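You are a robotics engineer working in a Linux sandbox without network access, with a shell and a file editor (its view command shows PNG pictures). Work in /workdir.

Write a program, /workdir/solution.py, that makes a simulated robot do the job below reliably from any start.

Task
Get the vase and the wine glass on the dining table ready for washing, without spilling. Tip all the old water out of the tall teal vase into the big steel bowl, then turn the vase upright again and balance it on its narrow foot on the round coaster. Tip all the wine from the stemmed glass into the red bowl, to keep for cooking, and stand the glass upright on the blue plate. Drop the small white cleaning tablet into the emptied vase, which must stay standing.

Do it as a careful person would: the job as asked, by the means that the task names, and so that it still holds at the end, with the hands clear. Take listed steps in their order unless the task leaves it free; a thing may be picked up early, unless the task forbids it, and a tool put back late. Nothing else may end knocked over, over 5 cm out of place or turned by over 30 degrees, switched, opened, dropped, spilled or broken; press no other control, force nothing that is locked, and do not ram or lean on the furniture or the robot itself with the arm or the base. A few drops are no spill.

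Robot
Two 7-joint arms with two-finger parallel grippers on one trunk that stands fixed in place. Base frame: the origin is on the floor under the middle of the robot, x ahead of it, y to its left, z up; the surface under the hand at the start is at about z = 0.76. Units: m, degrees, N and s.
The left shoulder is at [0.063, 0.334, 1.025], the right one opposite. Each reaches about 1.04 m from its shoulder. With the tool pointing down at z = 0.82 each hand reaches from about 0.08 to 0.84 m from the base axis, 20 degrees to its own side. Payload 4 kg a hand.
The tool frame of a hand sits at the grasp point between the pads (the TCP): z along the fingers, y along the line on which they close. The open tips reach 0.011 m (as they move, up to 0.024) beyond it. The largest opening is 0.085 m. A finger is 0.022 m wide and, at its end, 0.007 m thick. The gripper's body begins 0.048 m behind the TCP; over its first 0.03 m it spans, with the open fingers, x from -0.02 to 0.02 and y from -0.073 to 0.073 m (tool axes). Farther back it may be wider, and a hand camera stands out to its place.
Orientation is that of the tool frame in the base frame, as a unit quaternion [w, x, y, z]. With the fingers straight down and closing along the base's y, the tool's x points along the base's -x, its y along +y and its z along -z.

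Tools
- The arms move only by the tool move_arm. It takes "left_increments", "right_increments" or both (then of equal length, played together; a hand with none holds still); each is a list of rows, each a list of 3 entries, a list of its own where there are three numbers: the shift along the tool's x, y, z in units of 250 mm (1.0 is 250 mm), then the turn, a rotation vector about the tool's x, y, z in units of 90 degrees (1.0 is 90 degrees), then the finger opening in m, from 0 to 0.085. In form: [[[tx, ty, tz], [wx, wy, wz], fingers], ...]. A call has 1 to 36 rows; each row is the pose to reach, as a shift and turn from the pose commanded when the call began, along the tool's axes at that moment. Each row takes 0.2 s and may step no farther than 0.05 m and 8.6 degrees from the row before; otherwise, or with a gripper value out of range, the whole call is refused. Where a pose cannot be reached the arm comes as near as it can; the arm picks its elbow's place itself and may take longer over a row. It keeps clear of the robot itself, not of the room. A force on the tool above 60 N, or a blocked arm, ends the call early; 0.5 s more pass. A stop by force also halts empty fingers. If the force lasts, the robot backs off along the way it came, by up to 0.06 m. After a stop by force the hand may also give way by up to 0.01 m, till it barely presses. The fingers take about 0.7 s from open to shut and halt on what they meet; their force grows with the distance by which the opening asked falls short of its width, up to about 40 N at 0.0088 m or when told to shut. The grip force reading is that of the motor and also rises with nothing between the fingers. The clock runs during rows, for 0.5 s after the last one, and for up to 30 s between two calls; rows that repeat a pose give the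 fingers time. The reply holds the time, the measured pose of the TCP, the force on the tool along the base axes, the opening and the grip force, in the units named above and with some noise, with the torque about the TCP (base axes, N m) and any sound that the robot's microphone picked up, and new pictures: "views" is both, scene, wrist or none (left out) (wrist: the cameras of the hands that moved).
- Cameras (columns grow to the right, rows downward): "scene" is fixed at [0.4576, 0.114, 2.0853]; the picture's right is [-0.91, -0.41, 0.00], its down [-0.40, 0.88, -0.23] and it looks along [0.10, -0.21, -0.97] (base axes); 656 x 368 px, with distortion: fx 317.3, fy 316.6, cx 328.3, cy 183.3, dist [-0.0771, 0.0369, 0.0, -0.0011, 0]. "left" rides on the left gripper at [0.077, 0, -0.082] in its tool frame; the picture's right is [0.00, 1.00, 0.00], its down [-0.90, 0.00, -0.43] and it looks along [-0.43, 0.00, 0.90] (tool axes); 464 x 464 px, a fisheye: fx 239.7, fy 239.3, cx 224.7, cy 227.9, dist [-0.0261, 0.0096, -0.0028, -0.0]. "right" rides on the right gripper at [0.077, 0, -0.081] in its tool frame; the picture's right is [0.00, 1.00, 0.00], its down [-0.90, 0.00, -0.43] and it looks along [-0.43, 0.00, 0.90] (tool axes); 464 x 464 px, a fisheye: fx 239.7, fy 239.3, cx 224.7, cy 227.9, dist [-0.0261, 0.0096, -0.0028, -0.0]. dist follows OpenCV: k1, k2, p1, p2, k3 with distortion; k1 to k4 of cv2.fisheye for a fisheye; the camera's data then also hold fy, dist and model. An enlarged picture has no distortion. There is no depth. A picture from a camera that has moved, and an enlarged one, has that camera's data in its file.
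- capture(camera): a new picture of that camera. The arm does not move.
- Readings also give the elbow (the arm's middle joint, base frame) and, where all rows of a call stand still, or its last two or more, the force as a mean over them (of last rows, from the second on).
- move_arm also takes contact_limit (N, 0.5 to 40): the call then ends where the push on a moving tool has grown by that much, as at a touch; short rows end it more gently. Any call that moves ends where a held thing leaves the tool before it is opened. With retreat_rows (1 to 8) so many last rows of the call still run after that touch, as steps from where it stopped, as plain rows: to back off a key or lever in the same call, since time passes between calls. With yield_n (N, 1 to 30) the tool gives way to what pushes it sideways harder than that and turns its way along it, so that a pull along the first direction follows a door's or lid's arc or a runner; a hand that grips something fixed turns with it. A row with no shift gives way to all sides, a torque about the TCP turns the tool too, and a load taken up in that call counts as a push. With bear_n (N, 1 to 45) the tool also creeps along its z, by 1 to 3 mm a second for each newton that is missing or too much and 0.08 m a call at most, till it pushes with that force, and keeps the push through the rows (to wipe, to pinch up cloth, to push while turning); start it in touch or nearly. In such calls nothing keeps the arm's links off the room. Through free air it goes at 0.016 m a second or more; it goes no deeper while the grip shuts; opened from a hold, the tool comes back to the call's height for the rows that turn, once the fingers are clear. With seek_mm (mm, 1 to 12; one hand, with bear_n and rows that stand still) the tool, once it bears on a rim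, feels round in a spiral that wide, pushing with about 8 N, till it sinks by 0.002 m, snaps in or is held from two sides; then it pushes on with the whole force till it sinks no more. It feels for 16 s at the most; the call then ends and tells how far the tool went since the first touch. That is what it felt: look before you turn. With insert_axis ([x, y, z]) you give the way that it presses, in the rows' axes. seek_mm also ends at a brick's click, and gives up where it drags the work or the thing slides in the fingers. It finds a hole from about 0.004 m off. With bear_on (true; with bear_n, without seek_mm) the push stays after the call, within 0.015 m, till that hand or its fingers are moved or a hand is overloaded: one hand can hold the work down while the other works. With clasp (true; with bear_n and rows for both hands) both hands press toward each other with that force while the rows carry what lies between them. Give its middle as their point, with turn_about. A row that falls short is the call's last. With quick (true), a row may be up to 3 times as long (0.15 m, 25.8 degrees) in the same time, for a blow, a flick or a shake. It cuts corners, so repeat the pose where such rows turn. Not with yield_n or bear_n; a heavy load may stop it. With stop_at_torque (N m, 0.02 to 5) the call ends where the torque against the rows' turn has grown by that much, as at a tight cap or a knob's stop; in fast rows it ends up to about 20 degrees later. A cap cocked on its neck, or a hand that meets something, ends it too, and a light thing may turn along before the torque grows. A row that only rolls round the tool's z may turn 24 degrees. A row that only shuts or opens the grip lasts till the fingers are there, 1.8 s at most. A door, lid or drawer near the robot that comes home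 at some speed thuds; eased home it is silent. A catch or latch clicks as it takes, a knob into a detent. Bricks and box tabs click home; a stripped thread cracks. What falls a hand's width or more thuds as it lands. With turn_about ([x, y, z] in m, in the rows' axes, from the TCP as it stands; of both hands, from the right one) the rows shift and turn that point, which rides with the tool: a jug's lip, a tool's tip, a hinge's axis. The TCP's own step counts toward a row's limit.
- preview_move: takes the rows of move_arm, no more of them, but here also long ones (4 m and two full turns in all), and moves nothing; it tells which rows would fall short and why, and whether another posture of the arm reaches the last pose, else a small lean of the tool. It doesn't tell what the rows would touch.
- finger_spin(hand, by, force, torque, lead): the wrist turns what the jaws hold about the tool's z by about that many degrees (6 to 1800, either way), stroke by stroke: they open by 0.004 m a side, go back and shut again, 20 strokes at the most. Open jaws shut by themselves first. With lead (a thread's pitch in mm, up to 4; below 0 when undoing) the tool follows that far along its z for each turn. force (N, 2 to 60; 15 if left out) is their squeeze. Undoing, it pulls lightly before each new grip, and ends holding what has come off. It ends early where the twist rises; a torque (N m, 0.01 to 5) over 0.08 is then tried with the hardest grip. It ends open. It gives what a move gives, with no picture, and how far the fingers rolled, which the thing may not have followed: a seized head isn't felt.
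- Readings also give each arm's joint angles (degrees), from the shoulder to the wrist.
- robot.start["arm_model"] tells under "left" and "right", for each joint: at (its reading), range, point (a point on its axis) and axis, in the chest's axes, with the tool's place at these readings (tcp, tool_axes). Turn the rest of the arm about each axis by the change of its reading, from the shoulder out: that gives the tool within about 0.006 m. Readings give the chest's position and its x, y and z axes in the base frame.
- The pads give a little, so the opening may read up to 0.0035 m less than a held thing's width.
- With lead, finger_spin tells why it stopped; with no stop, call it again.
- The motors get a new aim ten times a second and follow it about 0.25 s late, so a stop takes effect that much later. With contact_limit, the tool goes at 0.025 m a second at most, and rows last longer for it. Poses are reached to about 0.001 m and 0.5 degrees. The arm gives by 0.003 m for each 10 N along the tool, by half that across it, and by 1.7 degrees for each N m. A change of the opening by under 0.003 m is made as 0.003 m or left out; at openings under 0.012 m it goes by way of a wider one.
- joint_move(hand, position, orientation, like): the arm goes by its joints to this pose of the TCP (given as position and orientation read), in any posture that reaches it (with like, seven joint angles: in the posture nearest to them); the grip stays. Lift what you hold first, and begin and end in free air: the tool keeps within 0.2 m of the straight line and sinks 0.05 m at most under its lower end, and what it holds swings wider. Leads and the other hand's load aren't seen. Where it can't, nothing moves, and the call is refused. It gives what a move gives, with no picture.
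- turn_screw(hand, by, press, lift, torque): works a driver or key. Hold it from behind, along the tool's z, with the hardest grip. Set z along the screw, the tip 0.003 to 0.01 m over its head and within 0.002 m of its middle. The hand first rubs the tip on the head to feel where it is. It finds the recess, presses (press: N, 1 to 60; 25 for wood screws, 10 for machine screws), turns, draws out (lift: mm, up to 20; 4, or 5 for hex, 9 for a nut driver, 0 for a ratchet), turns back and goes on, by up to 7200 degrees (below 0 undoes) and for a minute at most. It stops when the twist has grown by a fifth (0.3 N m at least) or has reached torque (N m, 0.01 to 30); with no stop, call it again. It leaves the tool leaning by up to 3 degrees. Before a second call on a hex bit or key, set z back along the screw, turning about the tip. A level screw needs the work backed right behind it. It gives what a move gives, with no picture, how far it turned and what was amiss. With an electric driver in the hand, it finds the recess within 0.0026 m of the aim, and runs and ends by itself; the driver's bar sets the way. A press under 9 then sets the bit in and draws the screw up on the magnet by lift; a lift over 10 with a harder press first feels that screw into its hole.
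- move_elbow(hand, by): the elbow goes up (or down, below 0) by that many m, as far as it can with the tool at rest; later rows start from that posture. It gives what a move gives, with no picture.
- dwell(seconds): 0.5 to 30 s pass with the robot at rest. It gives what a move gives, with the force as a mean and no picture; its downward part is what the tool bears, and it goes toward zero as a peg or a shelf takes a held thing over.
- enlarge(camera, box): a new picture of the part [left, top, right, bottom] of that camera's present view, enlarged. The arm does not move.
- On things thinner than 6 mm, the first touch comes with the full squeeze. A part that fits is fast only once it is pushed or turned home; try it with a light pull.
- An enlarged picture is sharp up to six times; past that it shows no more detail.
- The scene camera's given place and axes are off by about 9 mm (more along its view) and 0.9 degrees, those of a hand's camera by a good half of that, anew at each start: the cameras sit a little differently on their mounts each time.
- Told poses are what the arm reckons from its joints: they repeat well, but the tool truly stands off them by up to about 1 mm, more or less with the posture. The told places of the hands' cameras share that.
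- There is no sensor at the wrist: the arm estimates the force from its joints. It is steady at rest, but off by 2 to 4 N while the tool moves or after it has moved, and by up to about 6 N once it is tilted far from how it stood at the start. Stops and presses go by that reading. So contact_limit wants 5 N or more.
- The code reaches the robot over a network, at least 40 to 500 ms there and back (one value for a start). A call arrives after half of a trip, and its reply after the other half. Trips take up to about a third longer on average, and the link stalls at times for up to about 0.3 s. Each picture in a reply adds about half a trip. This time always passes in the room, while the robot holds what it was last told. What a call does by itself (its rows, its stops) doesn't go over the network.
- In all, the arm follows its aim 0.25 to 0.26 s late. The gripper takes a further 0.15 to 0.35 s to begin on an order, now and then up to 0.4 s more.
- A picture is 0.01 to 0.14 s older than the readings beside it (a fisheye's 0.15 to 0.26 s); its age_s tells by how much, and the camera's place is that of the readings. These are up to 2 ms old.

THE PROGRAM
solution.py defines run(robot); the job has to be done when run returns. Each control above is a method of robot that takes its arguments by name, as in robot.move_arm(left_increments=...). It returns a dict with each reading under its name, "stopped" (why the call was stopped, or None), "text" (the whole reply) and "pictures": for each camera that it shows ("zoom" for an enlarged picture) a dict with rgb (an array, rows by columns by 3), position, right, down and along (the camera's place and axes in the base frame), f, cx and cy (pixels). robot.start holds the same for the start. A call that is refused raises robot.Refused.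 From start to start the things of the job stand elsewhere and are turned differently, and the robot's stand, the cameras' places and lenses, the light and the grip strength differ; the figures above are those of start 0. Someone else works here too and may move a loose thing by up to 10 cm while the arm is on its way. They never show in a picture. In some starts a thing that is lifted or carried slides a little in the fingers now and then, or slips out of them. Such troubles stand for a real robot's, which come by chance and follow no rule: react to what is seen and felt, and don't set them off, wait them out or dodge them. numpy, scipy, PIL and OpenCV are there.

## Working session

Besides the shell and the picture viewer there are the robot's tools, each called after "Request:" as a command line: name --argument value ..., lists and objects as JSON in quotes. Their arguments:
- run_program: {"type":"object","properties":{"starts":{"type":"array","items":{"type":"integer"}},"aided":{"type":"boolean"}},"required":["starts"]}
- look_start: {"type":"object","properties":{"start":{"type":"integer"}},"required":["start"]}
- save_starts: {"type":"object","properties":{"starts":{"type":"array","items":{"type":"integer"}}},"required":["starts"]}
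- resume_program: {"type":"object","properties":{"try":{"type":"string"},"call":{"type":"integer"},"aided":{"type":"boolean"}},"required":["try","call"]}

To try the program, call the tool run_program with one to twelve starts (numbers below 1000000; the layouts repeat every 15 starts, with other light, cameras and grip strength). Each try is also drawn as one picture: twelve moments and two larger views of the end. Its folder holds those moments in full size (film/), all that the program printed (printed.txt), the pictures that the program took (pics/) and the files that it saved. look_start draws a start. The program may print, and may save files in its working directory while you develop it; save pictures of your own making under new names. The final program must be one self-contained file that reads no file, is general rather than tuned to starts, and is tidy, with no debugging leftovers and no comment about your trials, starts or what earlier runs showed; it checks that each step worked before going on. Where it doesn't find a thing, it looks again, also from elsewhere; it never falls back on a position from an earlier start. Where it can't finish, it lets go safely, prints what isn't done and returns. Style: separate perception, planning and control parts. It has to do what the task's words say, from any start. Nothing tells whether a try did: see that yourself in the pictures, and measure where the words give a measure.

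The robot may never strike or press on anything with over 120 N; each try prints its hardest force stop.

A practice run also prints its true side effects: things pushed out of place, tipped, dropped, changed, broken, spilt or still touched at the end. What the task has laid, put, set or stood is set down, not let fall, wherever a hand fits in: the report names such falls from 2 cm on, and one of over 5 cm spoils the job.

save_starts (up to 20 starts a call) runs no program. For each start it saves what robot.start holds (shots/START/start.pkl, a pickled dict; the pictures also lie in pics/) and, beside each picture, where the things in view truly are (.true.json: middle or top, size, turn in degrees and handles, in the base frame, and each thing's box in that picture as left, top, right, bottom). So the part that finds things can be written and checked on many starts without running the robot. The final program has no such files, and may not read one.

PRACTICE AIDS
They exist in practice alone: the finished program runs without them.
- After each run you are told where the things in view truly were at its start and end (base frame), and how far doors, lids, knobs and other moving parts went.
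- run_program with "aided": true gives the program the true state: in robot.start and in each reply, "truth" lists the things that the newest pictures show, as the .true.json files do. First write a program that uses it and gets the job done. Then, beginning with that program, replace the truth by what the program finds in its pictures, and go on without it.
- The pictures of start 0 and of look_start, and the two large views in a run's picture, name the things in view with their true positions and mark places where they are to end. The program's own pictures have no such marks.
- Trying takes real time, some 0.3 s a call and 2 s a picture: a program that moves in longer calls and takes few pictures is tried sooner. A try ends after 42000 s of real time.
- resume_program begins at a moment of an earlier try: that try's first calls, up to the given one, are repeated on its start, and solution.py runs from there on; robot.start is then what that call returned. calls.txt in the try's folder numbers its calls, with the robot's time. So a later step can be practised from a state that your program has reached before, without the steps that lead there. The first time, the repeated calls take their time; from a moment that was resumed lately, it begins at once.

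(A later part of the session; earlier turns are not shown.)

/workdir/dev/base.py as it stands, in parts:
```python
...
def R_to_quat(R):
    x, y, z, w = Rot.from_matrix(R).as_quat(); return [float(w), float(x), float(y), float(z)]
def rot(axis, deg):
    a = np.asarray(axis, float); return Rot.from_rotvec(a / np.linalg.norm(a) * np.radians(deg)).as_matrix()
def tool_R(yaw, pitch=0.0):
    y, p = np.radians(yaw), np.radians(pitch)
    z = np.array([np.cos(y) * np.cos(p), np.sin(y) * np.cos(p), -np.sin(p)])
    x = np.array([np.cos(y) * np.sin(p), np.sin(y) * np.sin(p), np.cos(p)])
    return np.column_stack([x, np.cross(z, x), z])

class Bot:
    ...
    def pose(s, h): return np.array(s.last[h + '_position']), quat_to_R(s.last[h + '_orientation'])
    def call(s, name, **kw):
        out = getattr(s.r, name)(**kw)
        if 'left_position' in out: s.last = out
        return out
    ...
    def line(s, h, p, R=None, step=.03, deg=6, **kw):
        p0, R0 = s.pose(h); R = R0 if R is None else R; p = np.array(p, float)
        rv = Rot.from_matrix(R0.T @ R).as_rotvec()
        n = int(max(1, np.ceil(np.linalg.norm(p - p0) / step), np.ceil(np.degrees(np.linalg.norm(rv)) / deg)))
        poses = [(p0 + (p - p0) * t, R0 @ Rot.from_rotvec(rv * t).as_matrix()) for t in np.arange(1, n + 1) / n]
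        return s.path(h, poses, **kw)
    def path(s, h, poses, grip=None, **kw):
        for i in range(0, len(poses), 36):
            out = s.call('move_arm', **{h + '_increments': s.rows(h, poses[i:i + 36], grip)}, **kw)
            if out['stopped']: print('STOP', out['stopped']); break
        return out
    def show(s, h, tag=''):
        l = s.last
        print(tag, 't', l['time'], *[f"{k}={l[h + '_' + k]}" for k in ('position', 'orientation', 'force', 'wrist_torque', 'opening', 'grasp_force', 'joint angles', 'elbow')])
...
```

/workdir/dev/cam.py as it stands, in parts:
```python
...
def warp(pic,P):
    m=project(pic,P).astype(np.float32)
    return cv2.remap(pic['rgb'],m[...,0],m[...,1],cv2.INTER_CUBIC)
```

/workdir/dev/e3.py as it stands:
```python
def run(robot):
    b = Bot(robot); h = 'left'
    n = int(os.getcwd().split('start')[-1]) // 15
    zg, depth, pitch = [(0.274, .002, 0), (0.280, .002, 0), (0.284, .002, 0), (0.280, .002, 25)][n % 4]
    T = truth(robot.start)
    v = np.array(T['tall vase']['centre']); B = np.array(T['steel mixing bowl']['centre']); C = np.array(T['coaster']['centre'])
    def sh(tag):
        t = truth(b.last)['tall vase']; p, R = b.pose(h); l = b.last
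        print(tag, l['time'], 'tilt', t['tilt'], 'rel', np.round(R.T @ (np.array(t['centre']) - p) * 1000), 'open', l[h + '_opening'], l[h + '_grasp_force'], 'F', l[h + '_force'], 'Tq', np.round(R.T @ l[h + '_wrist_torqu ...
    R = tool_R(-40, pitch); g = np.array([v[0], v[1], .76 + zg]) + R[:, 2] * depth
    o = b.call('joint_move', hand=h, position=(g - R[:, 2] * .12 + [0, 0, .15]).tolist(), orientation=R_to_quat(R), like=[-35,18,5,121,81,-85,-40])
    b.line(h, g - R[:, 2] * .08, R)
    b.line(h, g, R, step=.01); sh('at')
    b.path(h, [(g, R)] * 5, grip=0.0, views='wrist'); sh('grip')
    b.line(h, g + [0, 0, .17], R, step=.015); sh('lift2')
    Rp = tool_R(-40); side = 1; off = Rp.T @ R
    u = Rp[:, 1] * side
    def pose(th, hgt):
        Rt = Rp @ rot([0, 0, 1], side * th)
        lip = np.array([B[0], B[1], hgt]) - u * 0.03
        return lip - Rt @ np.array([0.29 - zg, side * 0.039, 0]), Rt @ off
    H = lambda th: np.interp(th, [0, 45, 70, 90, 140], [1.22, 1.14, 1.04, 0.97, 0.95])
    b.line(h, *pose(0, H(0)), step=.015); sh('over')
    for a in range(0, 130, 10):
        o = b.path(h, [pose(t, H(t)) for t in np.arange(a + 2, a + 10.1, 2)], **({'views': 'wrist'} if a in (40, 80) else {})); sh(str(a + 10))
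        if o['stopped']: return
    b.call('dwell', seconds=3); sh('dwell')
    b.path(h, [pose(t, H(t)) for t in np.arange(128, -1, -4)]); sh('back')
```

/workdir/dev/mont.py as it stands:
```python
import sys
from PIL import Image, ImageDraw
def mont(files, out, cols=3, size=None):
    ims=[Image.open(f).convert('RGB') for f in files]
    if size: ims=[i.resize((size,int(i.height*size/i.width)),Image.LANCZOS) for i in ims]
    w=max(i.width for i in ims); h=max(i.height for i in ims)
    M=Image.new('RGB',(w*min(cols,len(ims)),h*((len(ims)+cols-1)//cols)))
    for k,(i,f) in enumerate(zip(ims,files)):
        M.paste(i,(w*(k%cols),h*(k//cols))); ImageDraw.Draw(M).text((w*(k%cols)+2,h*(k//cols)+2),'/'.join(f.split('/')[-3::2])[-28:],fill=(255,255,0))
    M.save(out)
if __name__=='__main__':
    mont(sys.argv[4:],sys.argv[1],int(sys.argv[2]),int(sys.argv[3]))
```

Request:
run_program --starts '[10,25,40,55]' --aided true

```text
start 10: the program ran to its end; ended at 68 s after 21 calls; force stops 0; side effects: tall vase is still touched; picture: runs/004_start10/film.png
truly, at the start (base frame, m): tall vase middle [0.649, 0.267, 0.905], turned 19.0 degrees; steel mixing bowl middle [0.805, -0.063, 0.822], turned 92.0 degrees; coaster middle [0.416, -0.062, 0.763], turned -146.0 degrees; wine glass middle [0.625, -0.216, 0.855], turned -177.0 degrees; popcorn bowl middle [0.826, -0.413, 0.806], turned 94.0 degrees; waffle plate middle [0.517, -0.423, 0.773], turned 123.0 degrees; dishwasher tablet middle [0.465, 0.221, 0.768], turned -119.0 degrees
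truly, at the end (base frame, m): tall vase middle [0.849, -0.012, 1.073], turned 18.0 degrees; steel mixing bowl middle [0.805, -0.063, 0.822], turned 92.0 degrees; coaster middle [0.416, -0.062, 0.763], turned -146.0 degrees; wine glass middle [0.625, -0.216, 0.855], turned -177.0 degrees; popcorn bowl middle [0.826, -0.413, 0.806], turned 94.0 degrees; waffle plate middle [0.517, -0.423, 0.773], turned 123.0 degrees; dishwasher tablet middle [0.465, 0.221, 0.768], turned -119.0 degrees; paper towel roll middle [1.121, 0.051, 0.899], turned 92.0 degrees
at 16.1 tilt 0 rel [-129.    0.   -2.] open 0.0852 0.1 F [-3.4, 0.0, -2.9] Tq [ 0.35  0.44 -0.41]
grip 18.3 tilt 0 rel [-129.    0.   -1.] open 0.0788 36.2 F [-3.5, -0.2, -2.7] Tq [ 0.31  0.57 -0.62]
lift2 21.9 tilt 1 rel [-129.   -0.   -1.] open 0.0788 35.9 F [-3.8, -0.4, -10.9] Tq [ 0.29  0.09 -0.35]
over 28.2 tilt 0 rel [-129.    0.   -1.] open 0.0788 36.1 F [-2.8, -0.7, -12.6] Tq [ 0.2   0.41 -0.21]
10 30.4 tilt 10 rel [-129.   -0.   -1.] open 0.0788 35.1 F [-0.9, 0.6, -11.1] Tq [ 0.08  0.09 -0.61]
20 32.2 tilt 20 rel [-130.    0.   -1.] open 0.0788 35.7 F [-1.8, -0.8, -11.7] Tq [ 0.35  0.19 -0.81]
30 34.3 tilt 30 rel [-129.    0.   -1.] open 0.0788 35.7 F [-2.7, -1.0, -11.9] Tq [ 0.41 -0.03 -1.18]
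40 36.3 tilt 40 rel [-129.    0.   -1.] open 0.0788 35.6 F [-2.5, -1.3, -10.3] Tq [ 0.35 -0.41 -1.31]
50 38.9 tilt 50 rel [-130.    2.   -1.] open 0.0792 35.7 F [-3.0, -0.1, -11.4] Tq [ 0.36 -0.24 -1.46]
60 41.8 tilt 59 rel [-130.    2.   -0.] open 0.0792 36.3 F [-3.2, -0.1, -11.7] Tq [ 0.31 -0.22 -1.51]
70 43.6 tilt 69 rel [-130.    3.   -1.] open 0.0792 35.8 F [-2.3, -1.5, -10.3] Tq [ 0.2  -0.56 -1.88]
80 45.5 tilt 79 rel [-129.    3.   -1.] open 0.0792 35.1 F [-2.7, -0.4, -11.5] Tq [ 0.18 -0.36 -1.85]
90 47.3 tilt 89 rel [-130.    3.   -1.] open 0.0792 36.1 F [-3.1, 0.3, -12.4] Tq [ 0.2  -0.27 -1.83]
100 50.1 tilt 99 rel [-129.    3.    0.] open 0.0792 36.3 F [-2.9, -1.1, -10.3] Tq [ 0.01 -0.44 -1.61]
110 51.9 tilt 109 rel [-129.    3.    0.] open 0.0792 35.2 F [-3.3, 0.0, -10.2] Tq [-0.14 -0.48 -1.58]
120 54.5 tilt 119 rel [-130.    3.   -0.] open 0.0792 35.7 F [-1.7, 1.8, -9.9] Tq [ 0.11 -0.2  -1.44]
130 56.4 tilt 129 rel [-129.    3.   -0.] open 0.0792 35.7 F [-2.6, 1.0, -10.3] Tq [-0.12 -0.16 -1.31]
dwell 60.2 tilt 129 rel [-129.    3.    1.] open 0.0792 35.9 F [-2.7, 1.1, -10.2] Tq [-0.11 -0.15 -1.31]
back 67.8 tilt 1 rel [-130.    2.    1.] open 0.0792 36.4 F [-2.2, -0.7, -10.0] Tq [ 0.32  0.   -0.31]

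start 25: the program ran to its end; ended at 36 s after 10 calls; force stops 0; side effects: tall vase tipped; spilled 75 ml or g; steel bowl was pushed out of place; tall vase was dropped, not set down; something was spilt; picture: runs/004_start25/film.png
truly, at the start (base frame, m): tall vase middle [0.649, 0.267, 0.905], turned 19.0 degrees; steel mixing bowl middle [0.805, -0.063, 0.822], turned 92.0 degrees; coaster middle [0.416, -0.062, 0.763], turned -146.0 degrees; wine glass middle [0.625, -0.216, 0.855], turned -177.0 degrees; popcorn bowl middle [0.826, -0.413, 0.806], turned 94.0 degrees; waffle plate middle [0.517, -0.423, 0.773], turned 123.0 degrees; dishwasher tablet middle [0.465, 0.221, 0.768], turned -119.0 degrees
truly, at the end (base frame, m): tall vase middle [1.058, 0.175, 0.852], turned 6.0 degrees; steel mixing bowl middle [0.758, -0.111, 0.822], turned 100.0 degrees; coaster middle [0.416, -0.062, 0.763], turned -146.0 degrees; wine glass middle [0.625, -0.216, 0.855], turned -177.0 degrees; popcorn bowl middle [0.826, -0.413, 0.806], turned 94.0 degrees; waffle plate middle [0.517, -0.423, 0.773], turned 123.0 degrees; dishwasher tablet middle [0.465, 0.221, 0.768], turned -119.0 degrees; paper towel roll middle [1.125, 0.05, 0.9], turned 90.0 degrees
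at 14.9 tilt 0 rel [-135.   -1.   -2.] open 0.0851 0.0 F [-1.2, -0.4, -0.9] Tq [ 0.41  0.39 -0.55]
grip 16.7 tilt 0 rel [-135.    0.   -2.] open 0.0796 25.6 F [-1.1, -1.9, -0.1] Tq [ 0.34  0.37 -0.33]
lift2 20.1 tilt 0 rel [-136.   -0.   -1.] open 0.0796 26.1 F [-0.6, -3.4, -11.1] Tq [ 0.58  0.57 -0.55]
over 26.2 tilt 1 rel [-136.   -0.    0.] open 0.0796 26.2 F [-0.5, -2.7, -11.6] Tq [ 0.49  0.64 -0.5 ]
10 28.8 tilt 10 rel [-136.   -0.    1.] open 0.0796 25.7 F [-0.4, -2.0, -10.1] Tq [ 0.45  0.24 -0.64]
20 30.6 tilt 17 rel [-138.    8.   -0.] open 0.0796 25.4 F [-0.3, -2.2, -10.6] Tq [ 0.57  0.21 -0.93]
30 33.1 tilt 26 rel [-138.   10.   -1.] open 0.0796 26.1 F [-1.2, -1.5, -10.3] Tq [ 0.59  0.09 -1.19]
STOP stopped in row 5 (left hand): the held thing left the tool; the commanded pose is now the measured one
40 35.5 tilt 43 rel [-360.    2.   28.] open 0.0088 1.7 F [-0.7, -2.3, -0.1] Tq [ 0.67  0.03 -0.44]

start 40: the program ran to its end; ended at 34 s after 10 calls; force stops 0; side effects: tall vase tipped; spilled 70 ml or g; steel bowl was pushed out of place; tall vase was dropped, not set down; something was spilt; picture: runs/004_start40/film.png
truly, at the start (base frame, m): tall vase middle [0.649, 0.267, 0.905], turned 19.0 degrees; steel mixing bowl middle [0.805, -0.063, 0.822], turned 92.0 degrees; coaster middle [0.416, -0.062, 0.763], turned -146.0 degrees; wine glass middle [0.625, -0.216, 0.855], turned -177.0 degrees; popcorn bowl middle [0.826, -0.413, 0.806], turned 94.0 degrees; waffle plate middle [0.517, -0.423, 0.773], turned 123.0 degrees; dishwasher tablet middle [0.465, 0.221, 0.768], turned -119.0 degrees
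truly, at the end (base frame, m): tall vase middle [0.994, 0.264, 0.818], turned -9.0 degrees; steel mixing bowl middle [0.754, -0.113, 0.822], turned 104.0 degrees; coaster middle [0.416, -0.062, 0.763], turned -146.0 degrees; wine glass middle [0.624, -0.216, 0.855], turned -177.0 degrees; popcorn bowl middle [0.826, -0.413, 0.806], turned 94.0 degrees; waffle plate middle [0.517, -0.423, 0.773], turned 123.0 degrees; dishwasher tablet middle [0.465, 0.221, 0.768], turned -119.0 degrees; paper towel roll middle [1.121, 0.051, 0.899], turned 92.0 degrees
at 16.2 tilt 0 rel [-140.    2.   -1.] open 0.0853 0.0 F [1.8, -0.7, 3.7] Tq [-0.17 -0.64  0.09]
grip 17.8 tilt 0 rel [-139.   -0.   -2.] open 0.0796 26.3 F [1.4, 2.3, 4.2] Tq [-0.21 -0.58  0.14]
lift2 21.1 tilt 1 rel [-139.    1.   -1.] open 0.0796 25.4 F [1.2, 1.3, -8.3] Tq [-0.26 -0.53 -0.04]
over 27.1 tilt 0 rel [-139.    1.   -0.] open 0.0796 25.7 F [0.8, -0.1, -6.5] Tq [-0.06 -0.53  0.08]
10 28.7 tilt 9 rel [-139.   -0.   -1.] open 0.0796 26.2 F [0.8, -0.9, -7.1] Tq [-0.13 -0.54 -0.26]
20 30.3 tilt 17 rel [-141.    9.   -1.] open 0.0796 25.5 F [2.0, -1.4, -7.2] Tq [-0.31 -0.35 -0.56]
30 31.9 tilt 25 rel [-141.   12.   -2.] open 0.0796 25.6 F [2.0, 0.2, -6.0] Tq [-0.61 -0.48 -0.66]
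STOP stopped in row 5 (left hand): the held thing left the tool; the commanded pose is now the measured one
40 34.0 tilt 91 rel [-470.  -16.  -75.] open 0.0052 2.4 F [0.6, -1.7, 4.7] Tq [-0.3  -0.57  0.01]

start 55: the program ran to its end; ended at 60 s after 21 calls; force stops 0; side effects: none; picture: runs/004_start55/film.png
truly, at the start (base frame, m): tall vase middle [0.649, 0.267, 0.905], turned 19.0 degrees; steel mixing bowl middle [0.805, -0.063, 0.822], turned 92.0 degrees; coaster middle [0.416, -0.062, 0.763], turned -146.0 degrees; wine glass middle [0.625, -0.216, 0.855], turned -177.0 degrees; popcorn bowl middle [0.826, -0.413, 0.806], turned 94.0 degrees; waffle plate middle [0.517, -0.423, 0.773], turned 123.0 degrees; dishwasher tablet middle [0.465, 0.221, 0.768], turned -119.0 degrees
truly, at the end (base frame, m): tall vase middle [0.651, 0.264, 0.905], turned 19.0 degrees; steel mixing bowl middle [0.816, -0.064, 0.822], turned 93.0 degrees; coaster middle [0.416, -0.062, 0.763], turned -146.0 degrees; wine glass middle [0.625, -0.216, 0.855], turned -177.0 degrees; popcorn bowl middle [0.826, -0.413, 0.806], turned 94.0 degrees; waffle plate middle [0.517, -0.423, 0.773], turned 123.0 degrees; dishwasher tablet middle [0.465, 0.221, 0.768], turned -119.0 degrees; paper towel roll middle [1.121, 0.051, 0.899], turned 92.0 degrees
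at 16.7 tilt 0 rel [-122.   -0.   55.] open 0.0853 0.1 F [0.0, 1.3, 0.9] Tq [-0.34 -0.01 -0.26]
grip 18.9 tilt 0 rel [-123.   -1.   55.] open 0.0797 39.0 F [1.2, 0.6, -0.2] Tq [-0.33  0.1  -0.33]
STOP stopped in row 5 (left hand): the held thing left the tool; the commanded pose is now the measured one
lift2 20.9 tilt 0 rel [-184.   -0.   86.] open 0.0267 1.0 F [0.3, 3.0, -0.6] Tq [-0.58  0.22 -0.12]
over 26.4 tilt 0 rel [-416.  -83. -168.] open 0.0 31.3 F [-1.0, 2.1, -1.6] Tq [-0.42  0.38 -0.36]
10 28.1 tilt 0 rel [-413.  -29. -168.] open 0.0 31.1 F [0.3, 1.4, -0.7] Tq [-0.5   0.29 -0.26]
20 29.8 tilt 0 rel [-405.   20. -176.] open 0.0 31.3 F [1.0, 2.4, 1.2] Tq [-0.57  0.2  -0.18]
30 31.4 tilt 0 rel [-392.   64. -177.] open 0.0 30.8 F [-0.1, 4.5, -0.9] Tq [-0.57  0.64 -0.22]
40 33.1 tilt 0 rel [-368.  104. -191.] open 0.0 31.7 F [-1.5, 1.9, 0.3] Tq [-0.2   0.26 -0.2 ]
50 34.8 tilt 0 rel [-340.  126. -205.] open 0.0 31.9 F [1.7, 3.0, 0.3] Tq [-0.43  0.61 -0.42]
60 36.6 tilt 0 rel [-304.  130. -219.] open 0.0 31.1 F [0.0, 2.7, 0.0] Tq [-0.31  0.44 -0.29]
70 38.2 tilt 0 rel [-276.  124. -233.] open 0.0 31.5 F [-0.4, 3.7, 0.6] Tq [-0.41  0.59 -0.28]
80 39.9 tilt 0 rel [-254.  115. -245.] open 0.0 31.4 F [1.0, 2.9, 0.9] Tq [-0.26  0.44 -0.23]
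90 41.8 tilt 0 rel [-241.  103. -250.] open 0.0 31.7 F [0.4, 3.5, -1.4] Tq [ 0.19  0.57 -0.39]
100 43.5 tilt 0 rel [-227.  123. -255.] open 0.0 31.1 F [0.4, 2.0, 1.0] Tq [-0.11  0.32 -0.33]
110 45.2 tilt 0 rel [-217.  132. -262.] open 0.0 31.2 F [1.1, 3.4, 0.3] Tq [ 0.04  0.57 -0.33]
120 47.0 tilt 0 rel [-199.  145. -269.] open 0.0 30.9 F [0.7, 3.8, -1.0] Tq [ 0.35  0.45 -0.38]
130 48.7 tilt 0 rel [-183.  160. -275.] open 0.0 31.6 F [-3.0, 4.0, 2.9] Tq [-0.52  0.85 -0.55]
dwell 52.4 tilt 0 rel [-183.  159. -276.] open 0.0 31.1 F [-2.9, 3.0, 3.2] Tq [-0.64  0.7  -0.51]
back 59.9 tilt 0 rel [-411.  -80. -172.] open 0.0 31.8 F [0.5, 2.7, -0.9] Tq [-0.57  0.12 -0.23]
```

```bash
cd /workdir && sed -i 's/^    zg, depth, pitch = .*/    zg, depth, pitch = [(0.274, .002, 0), (0.274, .002, 0), (0.276, .002, 0), (0.275, .002, 0)][n % 4]/' dev/e3.py && sed -i "s/    b.line(h, g + \[0, 0, .17\], R, step=.015); sh('lift2')/    o = b.line(h, g + [0, 0, .17], R, step=.005); sh('lift2')\n    if o['stopped']: return/" dev/e3.py && cat dev/base.py dev/e3.py > solution.py
```

```text
(no output)
```

Request:
run_program --starts '[25,40,55]' --aided true

```text
start 25: the program ran to its end; ended at 45 s after 13 calls; force stops 0; side effects: tall vase tipped; spilled 51 ml or g; steel bowl was pushed out of place; tall vase was dropped, not set down; something was spilt; picture: runs/005_start25/film.png
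truly, at the start (base frame, m): tall vase middle [0.649, 0.267, 0.905], turned 19.0 degrees; steel mixing bowl middle [0.805, -0.063, 0.822], turned 92.0 degrees; coaster middle [0.416, -0.062, 0.763], turned -146.0 degrees; wine glass middle [0.625, -0.216, 0.855], turned -177.0 degrees; popcorn bowl middle [0.826, -0.413, 0.806], turned 94.0 degrees; waffle plate middle [0.517, -0.423, 0.773], turned 123.0 degrees; dishwasher tablet middle [0.465, 0.221, 0.768], turned -119.0 degrees
truly, at the end (base frame, m): tall vase middle [1.036, 0.265, 0.816], turned -28.0 degrees; steel mixing bowl middle [0.753, -0.114, 0.822], turned 103.0 degrees; coaster middle [0.416, -0.062, 0.763], turned -146.0 degrees; wine glass middle [0.624, -0.216, 0.855], turned -176.0 degrees; popcorn bowl middle [0.826, -0.413, 0.806], turned 94.0 degrees; waffle plate middle [0.517, -0.423, 0.773], turned 123.0 degrees; dishwasher tablet middle [0.465, 0.221, 0.768], turned -119.0 degrees; paper towel roll middle [1.121, 0.051, 0.899], turned 92.0 degrees
at 15.1 tilt 0 rel [-129.   -0.   -2.] open 0.0851 0.0 F [-0.8, -0.5, -0.7] Tq [ 0.28  0.47 -0.48]
grip 17.3 tilt 0 rel [-129.    1.   -2.] open 0.0792 25.5 F [-0.8, -3.6, 0.6] Tq [ 0.29  0.41 -0.53]
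lift2 24.9 tilt 0 rel [-130.   -1.   -1.] open 0.0792 25.8 F [0.4, -3.2, -12.3] Tq [ 0.43  0.65 -0.43]
over 31.1 tilt 1 rel [-130.   -0.   -0.] open 0.0792 25.8 F [1.2, -3.3, -11.0] Tq [ 0.42  0.55 -0.42]
10 33.0 tilt 9 rel [-130.    0.   -2.] open 0.0792 25.7 F [-0.6, -2.3, -9.8] Tq [ 0.57  0.28 -0.74]
20 34.7 tilt 20 rel [-130.    0.   -1.] open 0.0792 26.2 F [-1.9, -2.7, -10.7] Tq [ 0.81  0.22 -1.02]
30 37.3 tilt 29 rel [-130.    2.   -2.] open 0.0792 25.7 F [-0.8, -2.6, -8.9] Tq [ 0.66 -0.03 -1.26]
40 39.2 tilt 39 rel [-131.    3.   -1.] open 0.0792 25.6 F [-0.9, -3.1, -9.4] Tq [ 0.76 -0.15 -1.51]
50 41.1 tilt 48 rel [-131.    4.   -1.] open 0.0796 25.9 F [0.3, -2.8, -9.6] Tq [ 0.54 -0.21 -1.63]
60 42.9 tilt 57 rel [-132.    7.   -0.] open 0.0799 26.1 F [-0.2, -3.1, -8.6] Tq [ 0.38 -0.47 -1.79]
STOP stopped in row 5 (left hand): the held thing left the tool; the commanded pose is now the measured one
70 45.0 tilt 86 rel [-416.  128.  -36.] open 0.0 21.2 F [-0.8, -3.3, 1.0] Tq [ 0.44 -0.43 -0.38]

start 40: the program ran to its end; ended at 42 s after 11 calls; force stops 0; side effects: tall vase was dropped, not set down; picture: runs/005_start40/film.png
truly, at the start (base frame, m): tall vase middle [0.649, 0.267, 0.905], turned 19.0 degrees; steel mixing bowl middle [0.805, -0.063, 0.822], turned 92.0 degrees; coaster middle [0.416, -0.062, 0.763], turned -146.0 degrees; wine glass middle [0.625, -0.216, 0.855], turned -177.0 degrees; popcorn bowl middle [0.826, -0.413, 0.806], turned 94.0 degrees; waffle plate middle [0.517, -0.423, 0.773], turned 123.0 degrees; dishwasher tablet middle [0.465, 0.221, 0.768], turned -119.0 degrees
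truly, at the end (base frame, m): tall vase middle [0.919, 0.1, 0.909], turned 21.0 degrees; steel mixing bowl middle [0.776, -0.092, 0.822], turned 98.0 degrees; coaster middle [0.416, -0.062, 0.763], turned -146.0 degrees; wine glass middle [0.625, -0.216, 0.855], turned -177.0 degrees; popcorn bowl middle [0.826, -0.413, 0.806], turned 94.0 degrees; waffle plate middle [0.517, -0.423, 0.773], turned 123.0 degrees; dishwasher tablet middle [0.465, 0.221, 0.768], turned -119.0 degrees; paper towel roll middle [1.121, 0.051, 0.899], turned 92.0 degrees
at 15.5 tilt 0 rel [-132.    0.   -1.] open 0.0853 0.0 F [0.9, -0.5, 4.0] Tq [-0.09 -0.71  0.06]
grip 17.6 tilt 0 rel [-131.    0.   -2.] open 0.0792 26.3 F [2.4, -1.0, 3.1] Tq [-0.34 -0.46 -0.26]
lift2 25.3 tilt 0 rel [-131.   -0.   -0.] open 0.0792 26.0 F [1.6, 1.1, -7.6] Tq [-0.4  -0.35  0.  ]
over 31.3 tilt 0 rel [-131.    0.   -1.] open 0.0792 26.1 F [2.1, -0.2, -7.0] Tq [-0.31 -0.61  0.01]
10 33.0 tilt 9 rel [-131.    0.   -0.] open 0.0792 26.2 F [2.0, 0.1, -6.1] Tq [-0.42 -0.55 -0.23]
20 35.6 tilt 20 rel [-131.    1.   -0.] open 0.0792 25.6 F [1.0, 0.5, -7.0] Tq [-0.45 -0.5  -0.46]
30 37.9 tilt 28 rel [-132.    5.   -1.] open 0.0792 25.8 F [0.7, 0.4, -6.9] Tq [-0.51 -0.39 -0.71]
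40 39.7 tilt 38 rel [-132.    6.   -1.] open 0.0796 25.7 F [0.8, -1.7, -7.7] Tq [-0.26 -0.23 -0.99]
STOP stopped in row 5 (left hand): the held thing left the tool; the commanded pose is now the measured one
50 42.1 tilt 1 rel [-248.  105.   -3.] open 0.0 13.7 F [1.4, 0.2, 3.8] Tq [-0.53 -0.17 -0.02]

start 55: the program ran to its end; ended at 67 s after 21 calls; force stops 0; side effects: tall vase is still touched; picture: runs/005_start55/film.png
truly, at the start (base frame, m): tall vase middle [0.649, 0.267, 0.905], turned 19.0 degrees; steel mixing bowl middle [0.805, -0.063, 0.822], turned 92.0 degrees; coaster middle [0.416, -0.062, 0.763], turned -146.0 degrees; wine glass middle [0.625, -0.216, 0.855], turned -177.0 degrees; popcorn bowl middle [0.826, -0.413, 0.806], turned 94.0 degrees; waffle plate middle [0.517, -0.423, 0.773], turned 123.0 degrees; dishwasher tablet middle [0.465, 0.221, 0.768], turned -119.0 degrees
truly, at the end (base frame, m): tall vase middle [0.846, -0.015, 1.075], turned 18.0 degrees; steel mixing bowl middle [0.805, -0.063, 0.822], turned 92.0 degrees; coaster middle [0.416, -0.062, 0.763], turned -146.0 degrees; wine glass middle [0.625, -0.216, 0.855], turned -177.0 degrees; popcorn bowl middle [0.826, -0.413, 0.806], turned 94.0 degrees; waffle plate middle [0.517, -0.423, 0.773], turned 123.0 degrees; dishwasher tablet middle [0.465, 0.221, 0.768], turned -119.0 degrees; paper towel roll middle [1.121, 0.051, 0.899], turned 92.0 degrees
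at 15.5 tilt 0 rel [-130.   -1.   -1.] open 0.0853 0.0 F [1.2, 2.6, -1.2] Tq [-0.38  0.13 -0.42]
grip 17.2 tilt 0 rel [-130.    1.   -2.] open 0.079 38.9 F [0.0, 1.6, -0.1] Tq [-0.21 -0.03 -0.15]
lift2 24.8 tilt 1 rel [-130.    2.   -1.] open 0.079 37.9 F [-1.1, 3.0, -9.2] Tq [-0.31 -0.07 -0.29]
over 30.1 tilt 1 rel [-130.    1.   -1.] open 0.079 38.4 F [1.4, 4.0, -10.2] Tq [-0.68  0.04 -0.3 ]
10 32.6 tilt 10 rel [-130.    2.   -0.] open 0.079 38.5 F [-0.1, 3.3, -9.8] Tq [-0.43  0.16 -0.64]
20 34.3 tilt 19 rel [-130.    1.   -1.] open 0.079 38.5 F [0.6, 2.2, -10.9] Tq [-0.22  0.4  -0.88]
30 36.0 tilt 30 rel [-130.    1.   -0.] open 0.079 38.0 F [-0.6, 2.3, -9.7] Tq [-0.25  0.11 -1.2 ]
40 37.8 tilt 39 rel [-131.    2.   -0.] open 0.079 38.1 F [0.9, 3.3, -10.5] Tq [-0.28  0.5  -1.33]
50 39.5 tilt 49 rel [-130.    2.   -0.] open 0.079 38.6 F [1.2, 2.4, -8.7] Tq [-0.42  0.34 -1.61]
60 42.0 tilt 59 rel [-131.    3.    0.] open 0.079 38.8 F [0.2, 3.0, -12.9] Tq [ 0.18  0.64 -1.75]
70 43.7 tilt 68 rel [-131.    4.   -1.] open 0.079 38.5 F [2.7, 1.8, -10.2] Tq [-0.04  0.42 -1.93]
80 45.4 tilt 79 rel [-132.    4.   -0.] open 0.079 39.3 F [1.6, 2.2, -9.6] Tq [-0.16  0.35 -1.89]
90 47.2 tilt 88 rel [-131.    4.   -0.] open 0.079 39.2 F [-0.6, 2.7, -8.6] Tq [-0.22  0.19 -1.82]
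100 49.0 tilt 98 rel [-132.    4.   -0.] open 0.079 38.8 F [0.5, 3.1, -11.1] Tq [ 0.18  0.39 -1.72]
110 50.7 tilt 109 rel [-131.    4.   -0.] open 0.079 38.8 F [0.9, 1.4, -7.3] Tq [-0.07  0.23 -1.59]
120 53.1 tilt 119 rel [-132.    4.   -1.] open 0.079 38.7 F [-1.4, 2.1, -8.8] Tq [ 0.19  0.18 -1.53]
130 55.6 tilt 128 rel [-131.    4.   -0.] open 0.079 38.9 F [0.1, 1.7, -9.6] Tq [ 0.3   0.02 -1.3 ]
dwell 59.2 tilt 128 rel [-132.    4.   -0.] open 0.079 38.6 F [0.0, 1.6, -9.5] Tq [ 0.26  0.02 -1.29]
back 66.7 tilt 2 rel [-131.    4.   -0.] open 0.079 39.0 F [1.2, 2.1, -9.0] Tq [-0.55  0.22 -0.57]
```

```bash
cd /workdir
cat > dev/e4.py <<'EOF'
def run(robot):
    b = Bot(robot); pics = [(c, p) for c, p in robot.start['pictures'].items()]; states = [robot.start] * 3
    def both(pl, Rl, pr, Rr, n=16, views='wrist'):
        rows = {}
        for h, p, R in (('left', pl, Rl), ('right', pr, Rr)):
            p0, R0 = b.pose(h); rv = Rot.from_matrix(R0.T @ R).as_rotvec()
            rows[h + '_increments'] = b.rows(h, [(p0 + (np.array(p) - p0) * t, R0 @ Rot.from_rotvec(rv * t).as_matrix()) for t in np.r_[np.arange(1, n + 1) / n, 1, 1]])
        o = b.call('move_arm', views=views, **rows); b.show('left'); b.show('right')
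        for c, p in o['pictures'].items(): pics.append((c, p)); states.append(o)
    both([.50, .33, 1.24], tool_R(-90, 65), [.50, -.45, 1.24], tool_R(90, 65))
    both([.48, .26, 1.26], tool_R(-10, 60), [.48, -.36, 1.26], tool_R(10, 60), views='both')
    pickle.dump((pics, [{k: v for k, v in s.items() if k != 'pictures'} for s in states]), open('survey.pkl', 'wb'))
    if os.getcwd().endswith('start2'):
        b.call('joint_move', hand='left', position=[.72, 0.0, 1.25], orientation=R_to_quat(tool_R(-20, 0)), like=[20,20,0,110,0,-40,0]); b.show('left')
        b.call('joint_move', hand='right', position=[.57, -.28, 1.25], orientation=R_to_quat(tool_R(75, 0)), like=[-30,20,0,110,90,-80,0]); b.show('right')
        out = []
        for r in (0, 90):
            b.line('left', [.72, 0, 1.25], tool_R(-20, 0) @ rot([0, 0, 1], r), grip=0.085 if r == 0 else 0.0); b.call('dwell', seconds=.5)
            out.append((robot.capture(camera='right')['pictures']['right'], b.pose('left')))
        pickle.dump(out, open('hand.pkl', 'wb'))
        p, R = b.pose('left')
        o = b.line('left', p + R[:, 2] * .45, R); b.show('left', 'far'); print(o['text'][:300], o['text'][-400:])
        o = b.call('move_arm', left_increments=[[[0, 0, -.1], [0, 0, 0], 0.0]]); b.show('left', 'back25')
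EOF
cat dev/base.py dev/e4.py > solution.py
```

```text
(no output)
```

Request:
run_program --starts '[2,1,3]' --aided true

```text
start 2: the program ran to its end; ended at 40 s after 12 calls; force stops 0; side effects: none; picture: runs/006_start2/film.png
truly, at the start (base frame, m): tall vase middle [0.511, 0.016, 0.905], turned -171.0 degrees; steel mixing bowl middle [0.728, -0.167, 0.822], turned 87.0 degrees; coaster middle [0.322, -0.136, 0.763], turned -170.0 degrees; wine glass middle [0.399, -0.348, 0.855], turned 64.0 degrees; popcorn bowl middle [0.71, -0.566, 0.806], turned 4.0 degrees; waffle plate middle [0.388, -0.516, 0.773], turned -3.0 degrees; dishwasher tablet middle [0.671, 0.058, 0.768], turned -128.0 degrees
truly, at the end (base frame, m): tall vase middle [0.511, 0.016, 0.905], turned -171.0 degrees; steel mixing bowl middle [0.728, -0.167, 0.822], turned 87.0 degrees; coaster middle [0.322, -0.136, 0.763], turned -170.0 degrees; wine glass middle [0.399, -0.348, 0.855], turned 64.0 degrees; popcorn bowl middle [0.71, -0.566, 0.806], turned 4.0 degrees; waffle plate middle [0.388, -0.516, 0.773], turned -3.0 degrees; dishwasher tablet middle [0.671, 0.058, 0.768], turned -128.0 degrees; paper towel roll middle [1.053, -0.084, 0.899], turned 87.0 degrees
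 -0.3882, 1.2418] orientation=[-0.109, 0.517, 0.841, 0.12] force=[-0.2, 1.4, -1.5] wrist_torque=[-0.02, 0.08, -0.12] opening=0.0852 grasp_force=0.0 joint angles=[-48.6, 25.8, -57.1, 49.5, 3.3, 117.4, 112.4] elbow=[0.1721, -0.4689, 1.4062]
 t 9.1 position=[0.4798, 0.2603, 1.2597] orientation=[0.025, 0.962, -0.084, 0.258] force=[0.2, -1.6, 0.4] wrist_torque=[0.21, -0.08, -0.03] opening=0.0852 grasp_force=0.0 joint angles=[12.8, -4.5, 3.8, 79.1, -0.5, 75.4, 1.0] elbow=[0.0299, 0.3421, 1.4439]
 t 9.1 position=[0.4799, -0.3594, 1.2597] orientation=[-0.021, 0.963, 0.085, 0.255] force=[-1.9, 2.0, -0.1] wrist_torque=[-0.28, -0.11, -0.24] opening=0.0852 grasp_force=0.0 joint angles=[-62.7, -4.1, -44.8, 77.3, -16.2, 79.0, 26.8] elbow=[0.0379, -0.303, 1.444]
 t 16.0 position=[0.7199, -0.0003, 1.2498] orientation=[0.122, 0.698, -0.123, 0.695] force=[3.3, -1.8, 2.7] wrist_torque=[0.16, -0.17, -0.3] opening=0.0852 grasp_force=0.0 joint angles=[37.0, 22.7, 8.0, 98.5, -18.7, -31.6, 13.1] elbow=[0.1927, 0.236, 1.4131]
 t 25.8 position=[0.57, -0.2801, 1.2498] orientation=[-0.429, 0.562, 0.429, 0.562] force=[-0.1, -1.6, -2.9] wrist_torque=[0.49, 0.34, -0.05] opening=0.0852 grasp_force=0.0 joint angles=[-43.5, 32.3, -21.5, 85.0, 104.4, -94.1, -64.8] elbow=[0.2181, -0.488, 1.382]
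far t 38.1 position=[0.9745, -0.0929, 1.2493] orientation=[0.404, -0.406, 0.581, -0.578] force=[2.8, -2.3, 3.3] wrist_torque=[0.18, -0.17, -0.26] opening=0.0 grasp_force=23.0 joint angles=[27.0, 71.0, 16.6, 1.9, 3.7, 18.4, 70.8] elbow=[0.417, 0.1539, 1.1601]
time: 38.1
left_position: [0.9745, -0.0929, 1.2493]
left_orientation: [0.404, -0.406, 0.581, -0.578]
left_force: [2.8, -2.3, 3.3]
left_wrist_torque: [0.18, -0.17, -0.26]
left_opening: 0.0
left_grasp_force: 23.0
left_joint angles: [27.0, 71.0, 16.6, 1.9, 3.7, 18.4, 70.8]
left_elbow: [0.417, 0.1539, 1 429, 0.562]
right_force: [-0.5, -1.6, -2.5]
right_wrist_torque: [0.34, 0.11, -0.17]
right_opening: 0.0852
right_grasp_force: 0.1
right_joint angles: [-43.5, 32.3, -21.5, 85.0, 104.4, -94.1, -64.8]
right_elbow: [0.2181, -0.488, 1.382]
left joints allow a turn about the tool's z of: [100.0, -250.0]
chest position: [-0.0, 0.0001, 1.0248]
chest axes: [[1.0, 0.0, 0.0], [0.0, 1.0, 0.0], [0.0, 0.0, 1.0]]
back25 t 39.7 position=[0.951, -0.0834, 1.2496] orientation=[0.404, -0.406, 0.581, -0.578] force=[3.2, -1.8, 2.6] wrist_torque=[0.25, -0.21, -0.28] opening=0.0 grasp_force=23.6 joint angles=[31.9, 59.0, 21.1, 30.1, 5.5, 3.1, 66.5] elbow=[0.37, 0.144, 1.2401]

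start 1: the program ran to its end; ended at 8 s after 2 calls; force stops 0; side effects: none; picture: runs/006_start1/film.png
truly, at the start (base frame, m): tall vase middle [0.671, 0.239, 0.905], turned 179.0 degrees; steel mixing bowl middle [0.638, -0.078, 0.822], turned 0.0 degrees; coaster middle [0.412, 0.03, 0.763], turned 124.0 degrees; wine glass middle [0.577, -0.305, 0.855], turned -52.0 degrees; popcorn bowl middle [0.81, -0.378, 0.806], turned -99.0 degrees; waffle plate middle [0.558, -0.485, 0.773], turned 179.0 degrees; dishwasher tablet middle [0.431, 0.183, 0.768], turned 25.0 degrees
truly, at the end (base frame, m): tall vase middle [0.671, 0.239, 0.905], turned 179.0 degrees; steel mixing bowl middle [0.638, -0.078, 0.822], turned 0.0 degrees; coaster middle [0.412, 0.03, 0.763], turned 124.0 degrees; wine glass middle [0.577, -0.305, 0.855], turned -52.0 degrees; popcorn bowl middle [0.81, -0.378, 0.806], turned -99.0 degrees; waffle plate middle [0.558, -0.485, 0.773], turned 179.0 degrees; dishwasher tablet middle [0.431, 0.183, 0.768], turned 25.0 degrees
 t 3.7 position=[0.4665, 0.2692, 1.2403] orientation=[-0.119, -0.544, 0.822, -0.12] force=[0.3, -0.1, 0.5] wrist_torque=[0.22, 0.11, 0.06] opening=0.0852 grasp_force=0.0 joint angles=[1.4, 18.4, 12.2, 51.8, -24.4, 115.6, 113.7] elbow=[0.1939, 0.3319, 1.4239]
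 t 3.7 position=[0.4578, -0.3755, 1.2421] orientation=[-0.115, 0.539, 0.825, 0.124] force=[1.2, -1.3, -0.8] wrist_torque=[0.16, 0.22, 0.02] opening=0.0852 grasp_force=0.0 joint angles=[-44.3, 27.7, -55.9, 46.6, 3.6, 117.4, 107.0] elbow=[0.1911, -0.4688, 1.3999]
 t 8.1 position=[0.4799, 0.2594, 1.26] orientation=[0.023, 0.962, -0.084, 0.259] force=[0.3, 1.8, -2.9] wrist_torque=[-0.17, -0.22, -0.18] opening=0.0852 grasp_force=0.2 joint angles=[13.2, -4.5, 3.6, 79.1, 0.0, 75.3, 0.5] elbow=[0.0291, 0.343, 1.444]
 t 8.1 position=[0.4798, -0.3602, 1.2601] orientation=[-0.02, 0.962, 0.087, 0.258] force=[-1.0, -2.9, -1.8] wrist_torque=[0.42, -0.22, 0.19] opening=0.0852 grasp_force=0.1 joint angles=[-62.0, -4.4, -43.6, 77.6, -16.7, 78.7, 27.5] elbow=[0.0361, -0.301, 1.4439]

start 3: the program ran to its end; ended at 8 s after 2 calls; force stops 0; side effects: none; picture: runs/006_start3/film.png
truly, at the start (base frame, m): tall vase middle [0.686, 0.228, 0.905], turned 20.0 degrees; steel mixing bowl middle [0.682, -0.003, 0.822], turned -88.0 degrees; coaster middle [0.444, 0.025, 0.763], turned 107.0 degrees; wine glass middle [0.718, -0.203, 0.855], turned -19.0 degrees; popcorn bowl middle [0.809, -0.381, 0.806], turned 19.0 degrees; waffle plate middle [0.512, -0.451, 0.773], turned -59.0 degrees; dishwasher tablet middle [0.708, 0.335, 0.768], turned -179.0 degrees
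truly, at the end (base frame, m): tall vase middle [0.686, 0.228, 0.905], turned 20.0 degrees; steel mixing bowl middle [0.682, -0.003, 0.822], turned -88.0 degrees; coaster middle [0.444, 0.025, 0.763], turned 107.0 degrees; wine glass middle [0.718, -0.203, 0.855], turned -19.0 degrees; popcorn bowl middle [0.809, -0.381, 0.806], turned 19.0 degrees; waffle plate middle [0.512, -0.451, 0.773], turned -59.0 degrees; dishwasher tablet middle [0.708, 0.335, 0.768], turned -179.0 degrees
 t 3.7 position=[0.4656, 0.2734, 1.2397] orientation=[-0.12, -0.543, 0.822, -0.121] force=[0.4, 1.2, 0.1] wrist_torque=[-0.17, 0.09, 0.07] opening=0.0851 grasp_force=0.1 joint angles=[-3.8, 18.4, 4.1, 51.7, -21.9, 115.1, 112.5] elbow=[0.1929, 0.3439, 1.424]
 t 3.7 position=[0.4553, -0.38, 1.2409] orientation=[-0.115, 0.539, 0.825, 0.123] force=[0.5, -0.5, 0.1] wrist_torque=[0.09, -0.1, -0.07] opening=0.0851 grasp_force=0.1 joint angles=[-45.3, 27.6, -56.2, 47.1, 3.7, 117.4, 107.5] elbow=[0.1878, -0.4709, 1.4]
 t 7.9 position=[0.4797, 0.2597, 1.2604] orientation=[0.023, 0.962, -0.085, 0.258] force=[0.8, 1.7, -1.2] wrist_torque=[-0.16, -0.14, -0.08] opening=0.0851 grasp_force=0.1 joint angles=[5.8, -4.2, -2.7, 78.7, -1.1, 75.6, 1.6] elbow=[0.0289, 0.3389, 1.444]
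 t 7.9 position=[0.4795, -0.3595, 1.2607] orientation=[-0.023, 0.961, 0.088, 0.259] force=[-0.7, -0.8, 0.4] wrist_torque=[0.34, -0.19, 0.2] opening=0.0851 grasp_force=0.1 joint angles=[-62.5, -4.5, -43.7, 77.6, -17.3, 78.8, 28.0] elbow=[0.036, -0.3, 1.4441]
```

```bash
cd /workdir/runs && ls 006_start2/pics/*.png | tr '\n' ' ' && python3 /workdir/dev/mont.py /tmp/a.png 4 0 $(ls 006_start2/pics/*.png | grep -v 000_ | grep -v scene) $(ls 006_start3/pics/*.png | grep -v 000_ | grep -v scene | tail -2)
```

```text
006_start2/pics/000_left.png 006_start2/pics/000_right.png 006_start2/pics/000_scene.png 006_start2/pics/001_left.png 006_start2/pics/001_right.png 006_start2/pics/002_left.png 006_start2/pics/002_right.png 006_start2/pics/002_scene.png 006_start2/pics/009_right.png 006_start2/pics/013_right.png 
```

View /tmp/a.png

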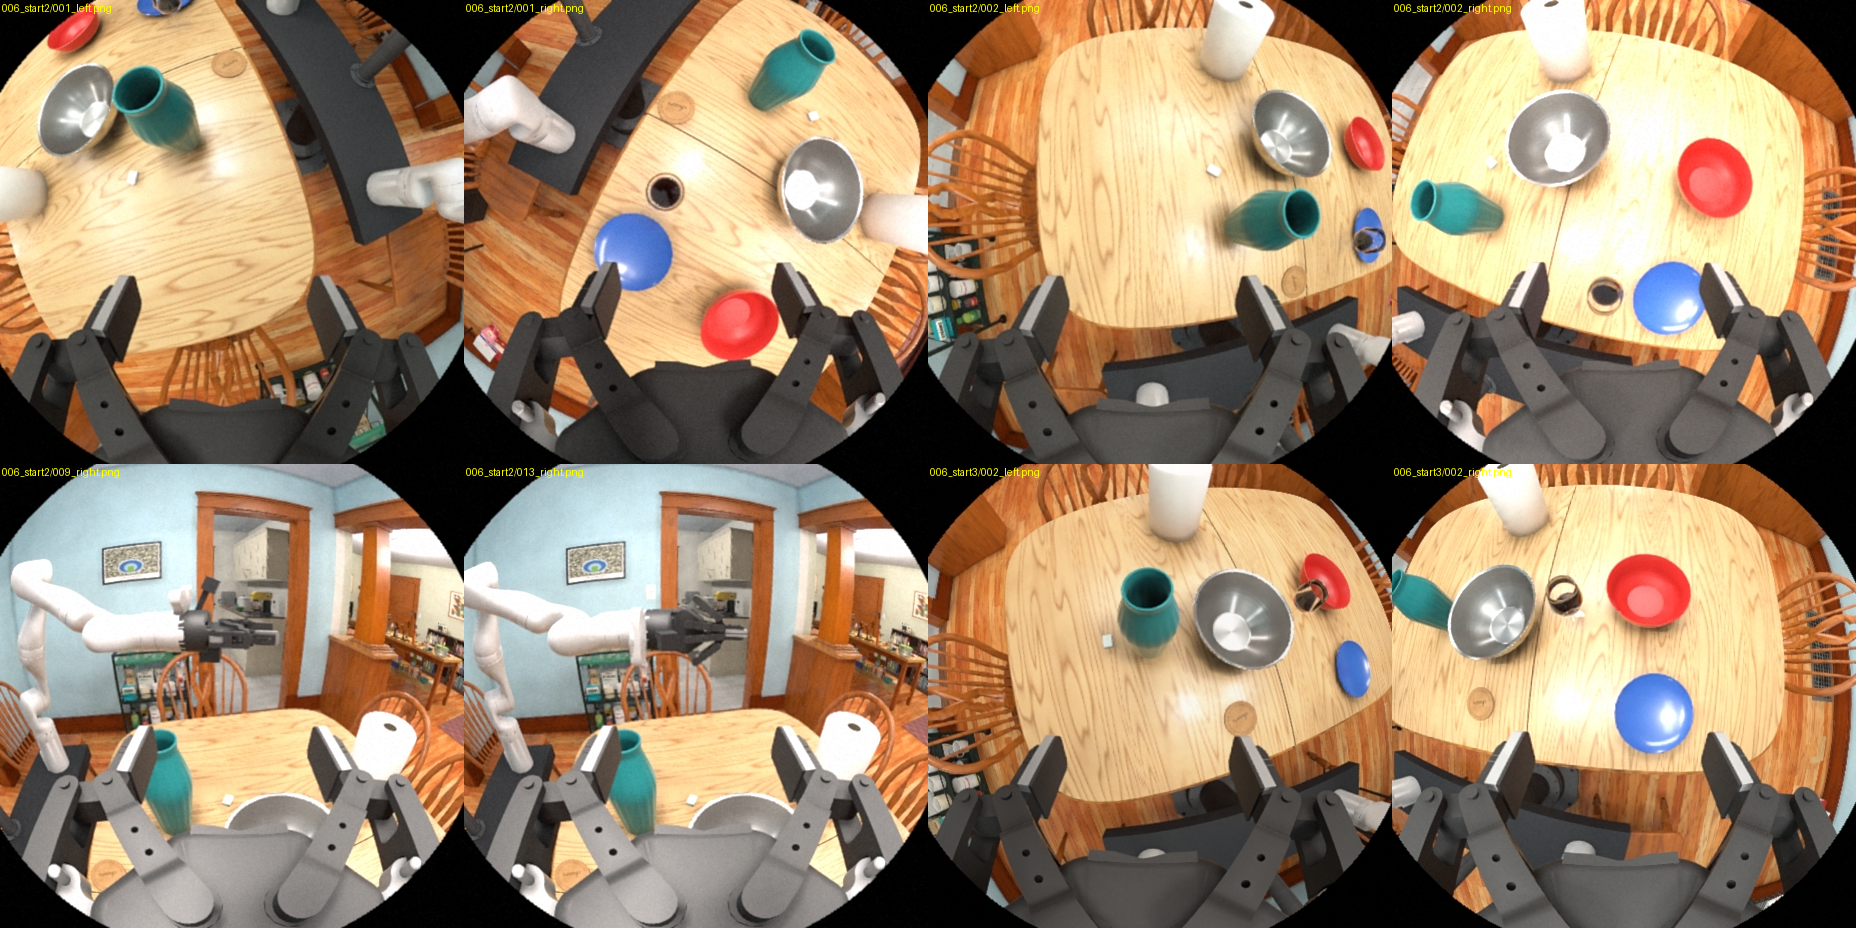

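```bash
cd /workdir && cat > /tmp/p.py <<'EOF'
import sys; sys.path.insert(0,'/workdir/dev')
from cam import *
import pickle
H=pickle.load(open('/workdir/runs/006_start2/hand.pkl','rb'))
outs=[]
for (pic,(p,R)),ax in zip(H,(0,1)):
    z=np.arange(-.38,.04,.0006); a=np.arange(.13,-.11,-.0006)
    P=p+z[None,:,None]*R[:,2]+a[:,None,None]*R[:,ax]
    im=warp(pic,P)
    for zz in np.arange(-.35,.01,.05):
        j=np.argmin(abs(z-zz)); cv2.line(im,(j,0),(j,400),(255,255,0),1); cv2.putText(im,'%.2f'%zz,(j,10),0,0.4,(255,0,255))
    for aa in np.arange(-.1,.11,.05):
        j=np.argmin(abs(a-aa)); cv2.line(im,(0,j),(800,j),(255,255,0),1); cv2.putText(im,'%.2f'%aa,(0,j),0,0.4,(255,0,255))
    outs.append(im)
top=np.hstack(outs)
outs=[]
pics,_=pickle.load(open('/workdir/runs/006_start3/survey.pkl','rb'))
print([c for c,p in pics])
for i,zz in ((-1,.76),(-2,.76),(-3,.76)):
    x=np.arange(1.5,-.5,-.005); y=np.arange(1.15,-1.18,-.005)
    P=np.stack(np.broadcast_arrays(x[:,None],y[None,:],zz),-1); im=warp(pics[i][1],P)
    for v in np.arange(-1,1.6,.5):
        j=np.argmin(abs(x-v)); cv2.line(im,(0,j),(800,j),(255,255,0),1)
        j=np.argmin(abs(y-v)); cv2.line(im,(j,0),(j,800),(255,255,0),1)
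    outs.append(im)
bot=np.hstack(outs); W=min(top.shape[1],bot.shape[1])
cv2.imwrite('/tmp/a.png',np.vstack([top[:,:W],bot[:,:W]])[...,::-1])
EOF
python3 /tmp/p.py
```

```text
['scene', 'right', 'left', 'right', 'left', 'scene', 'right', 'left']
```

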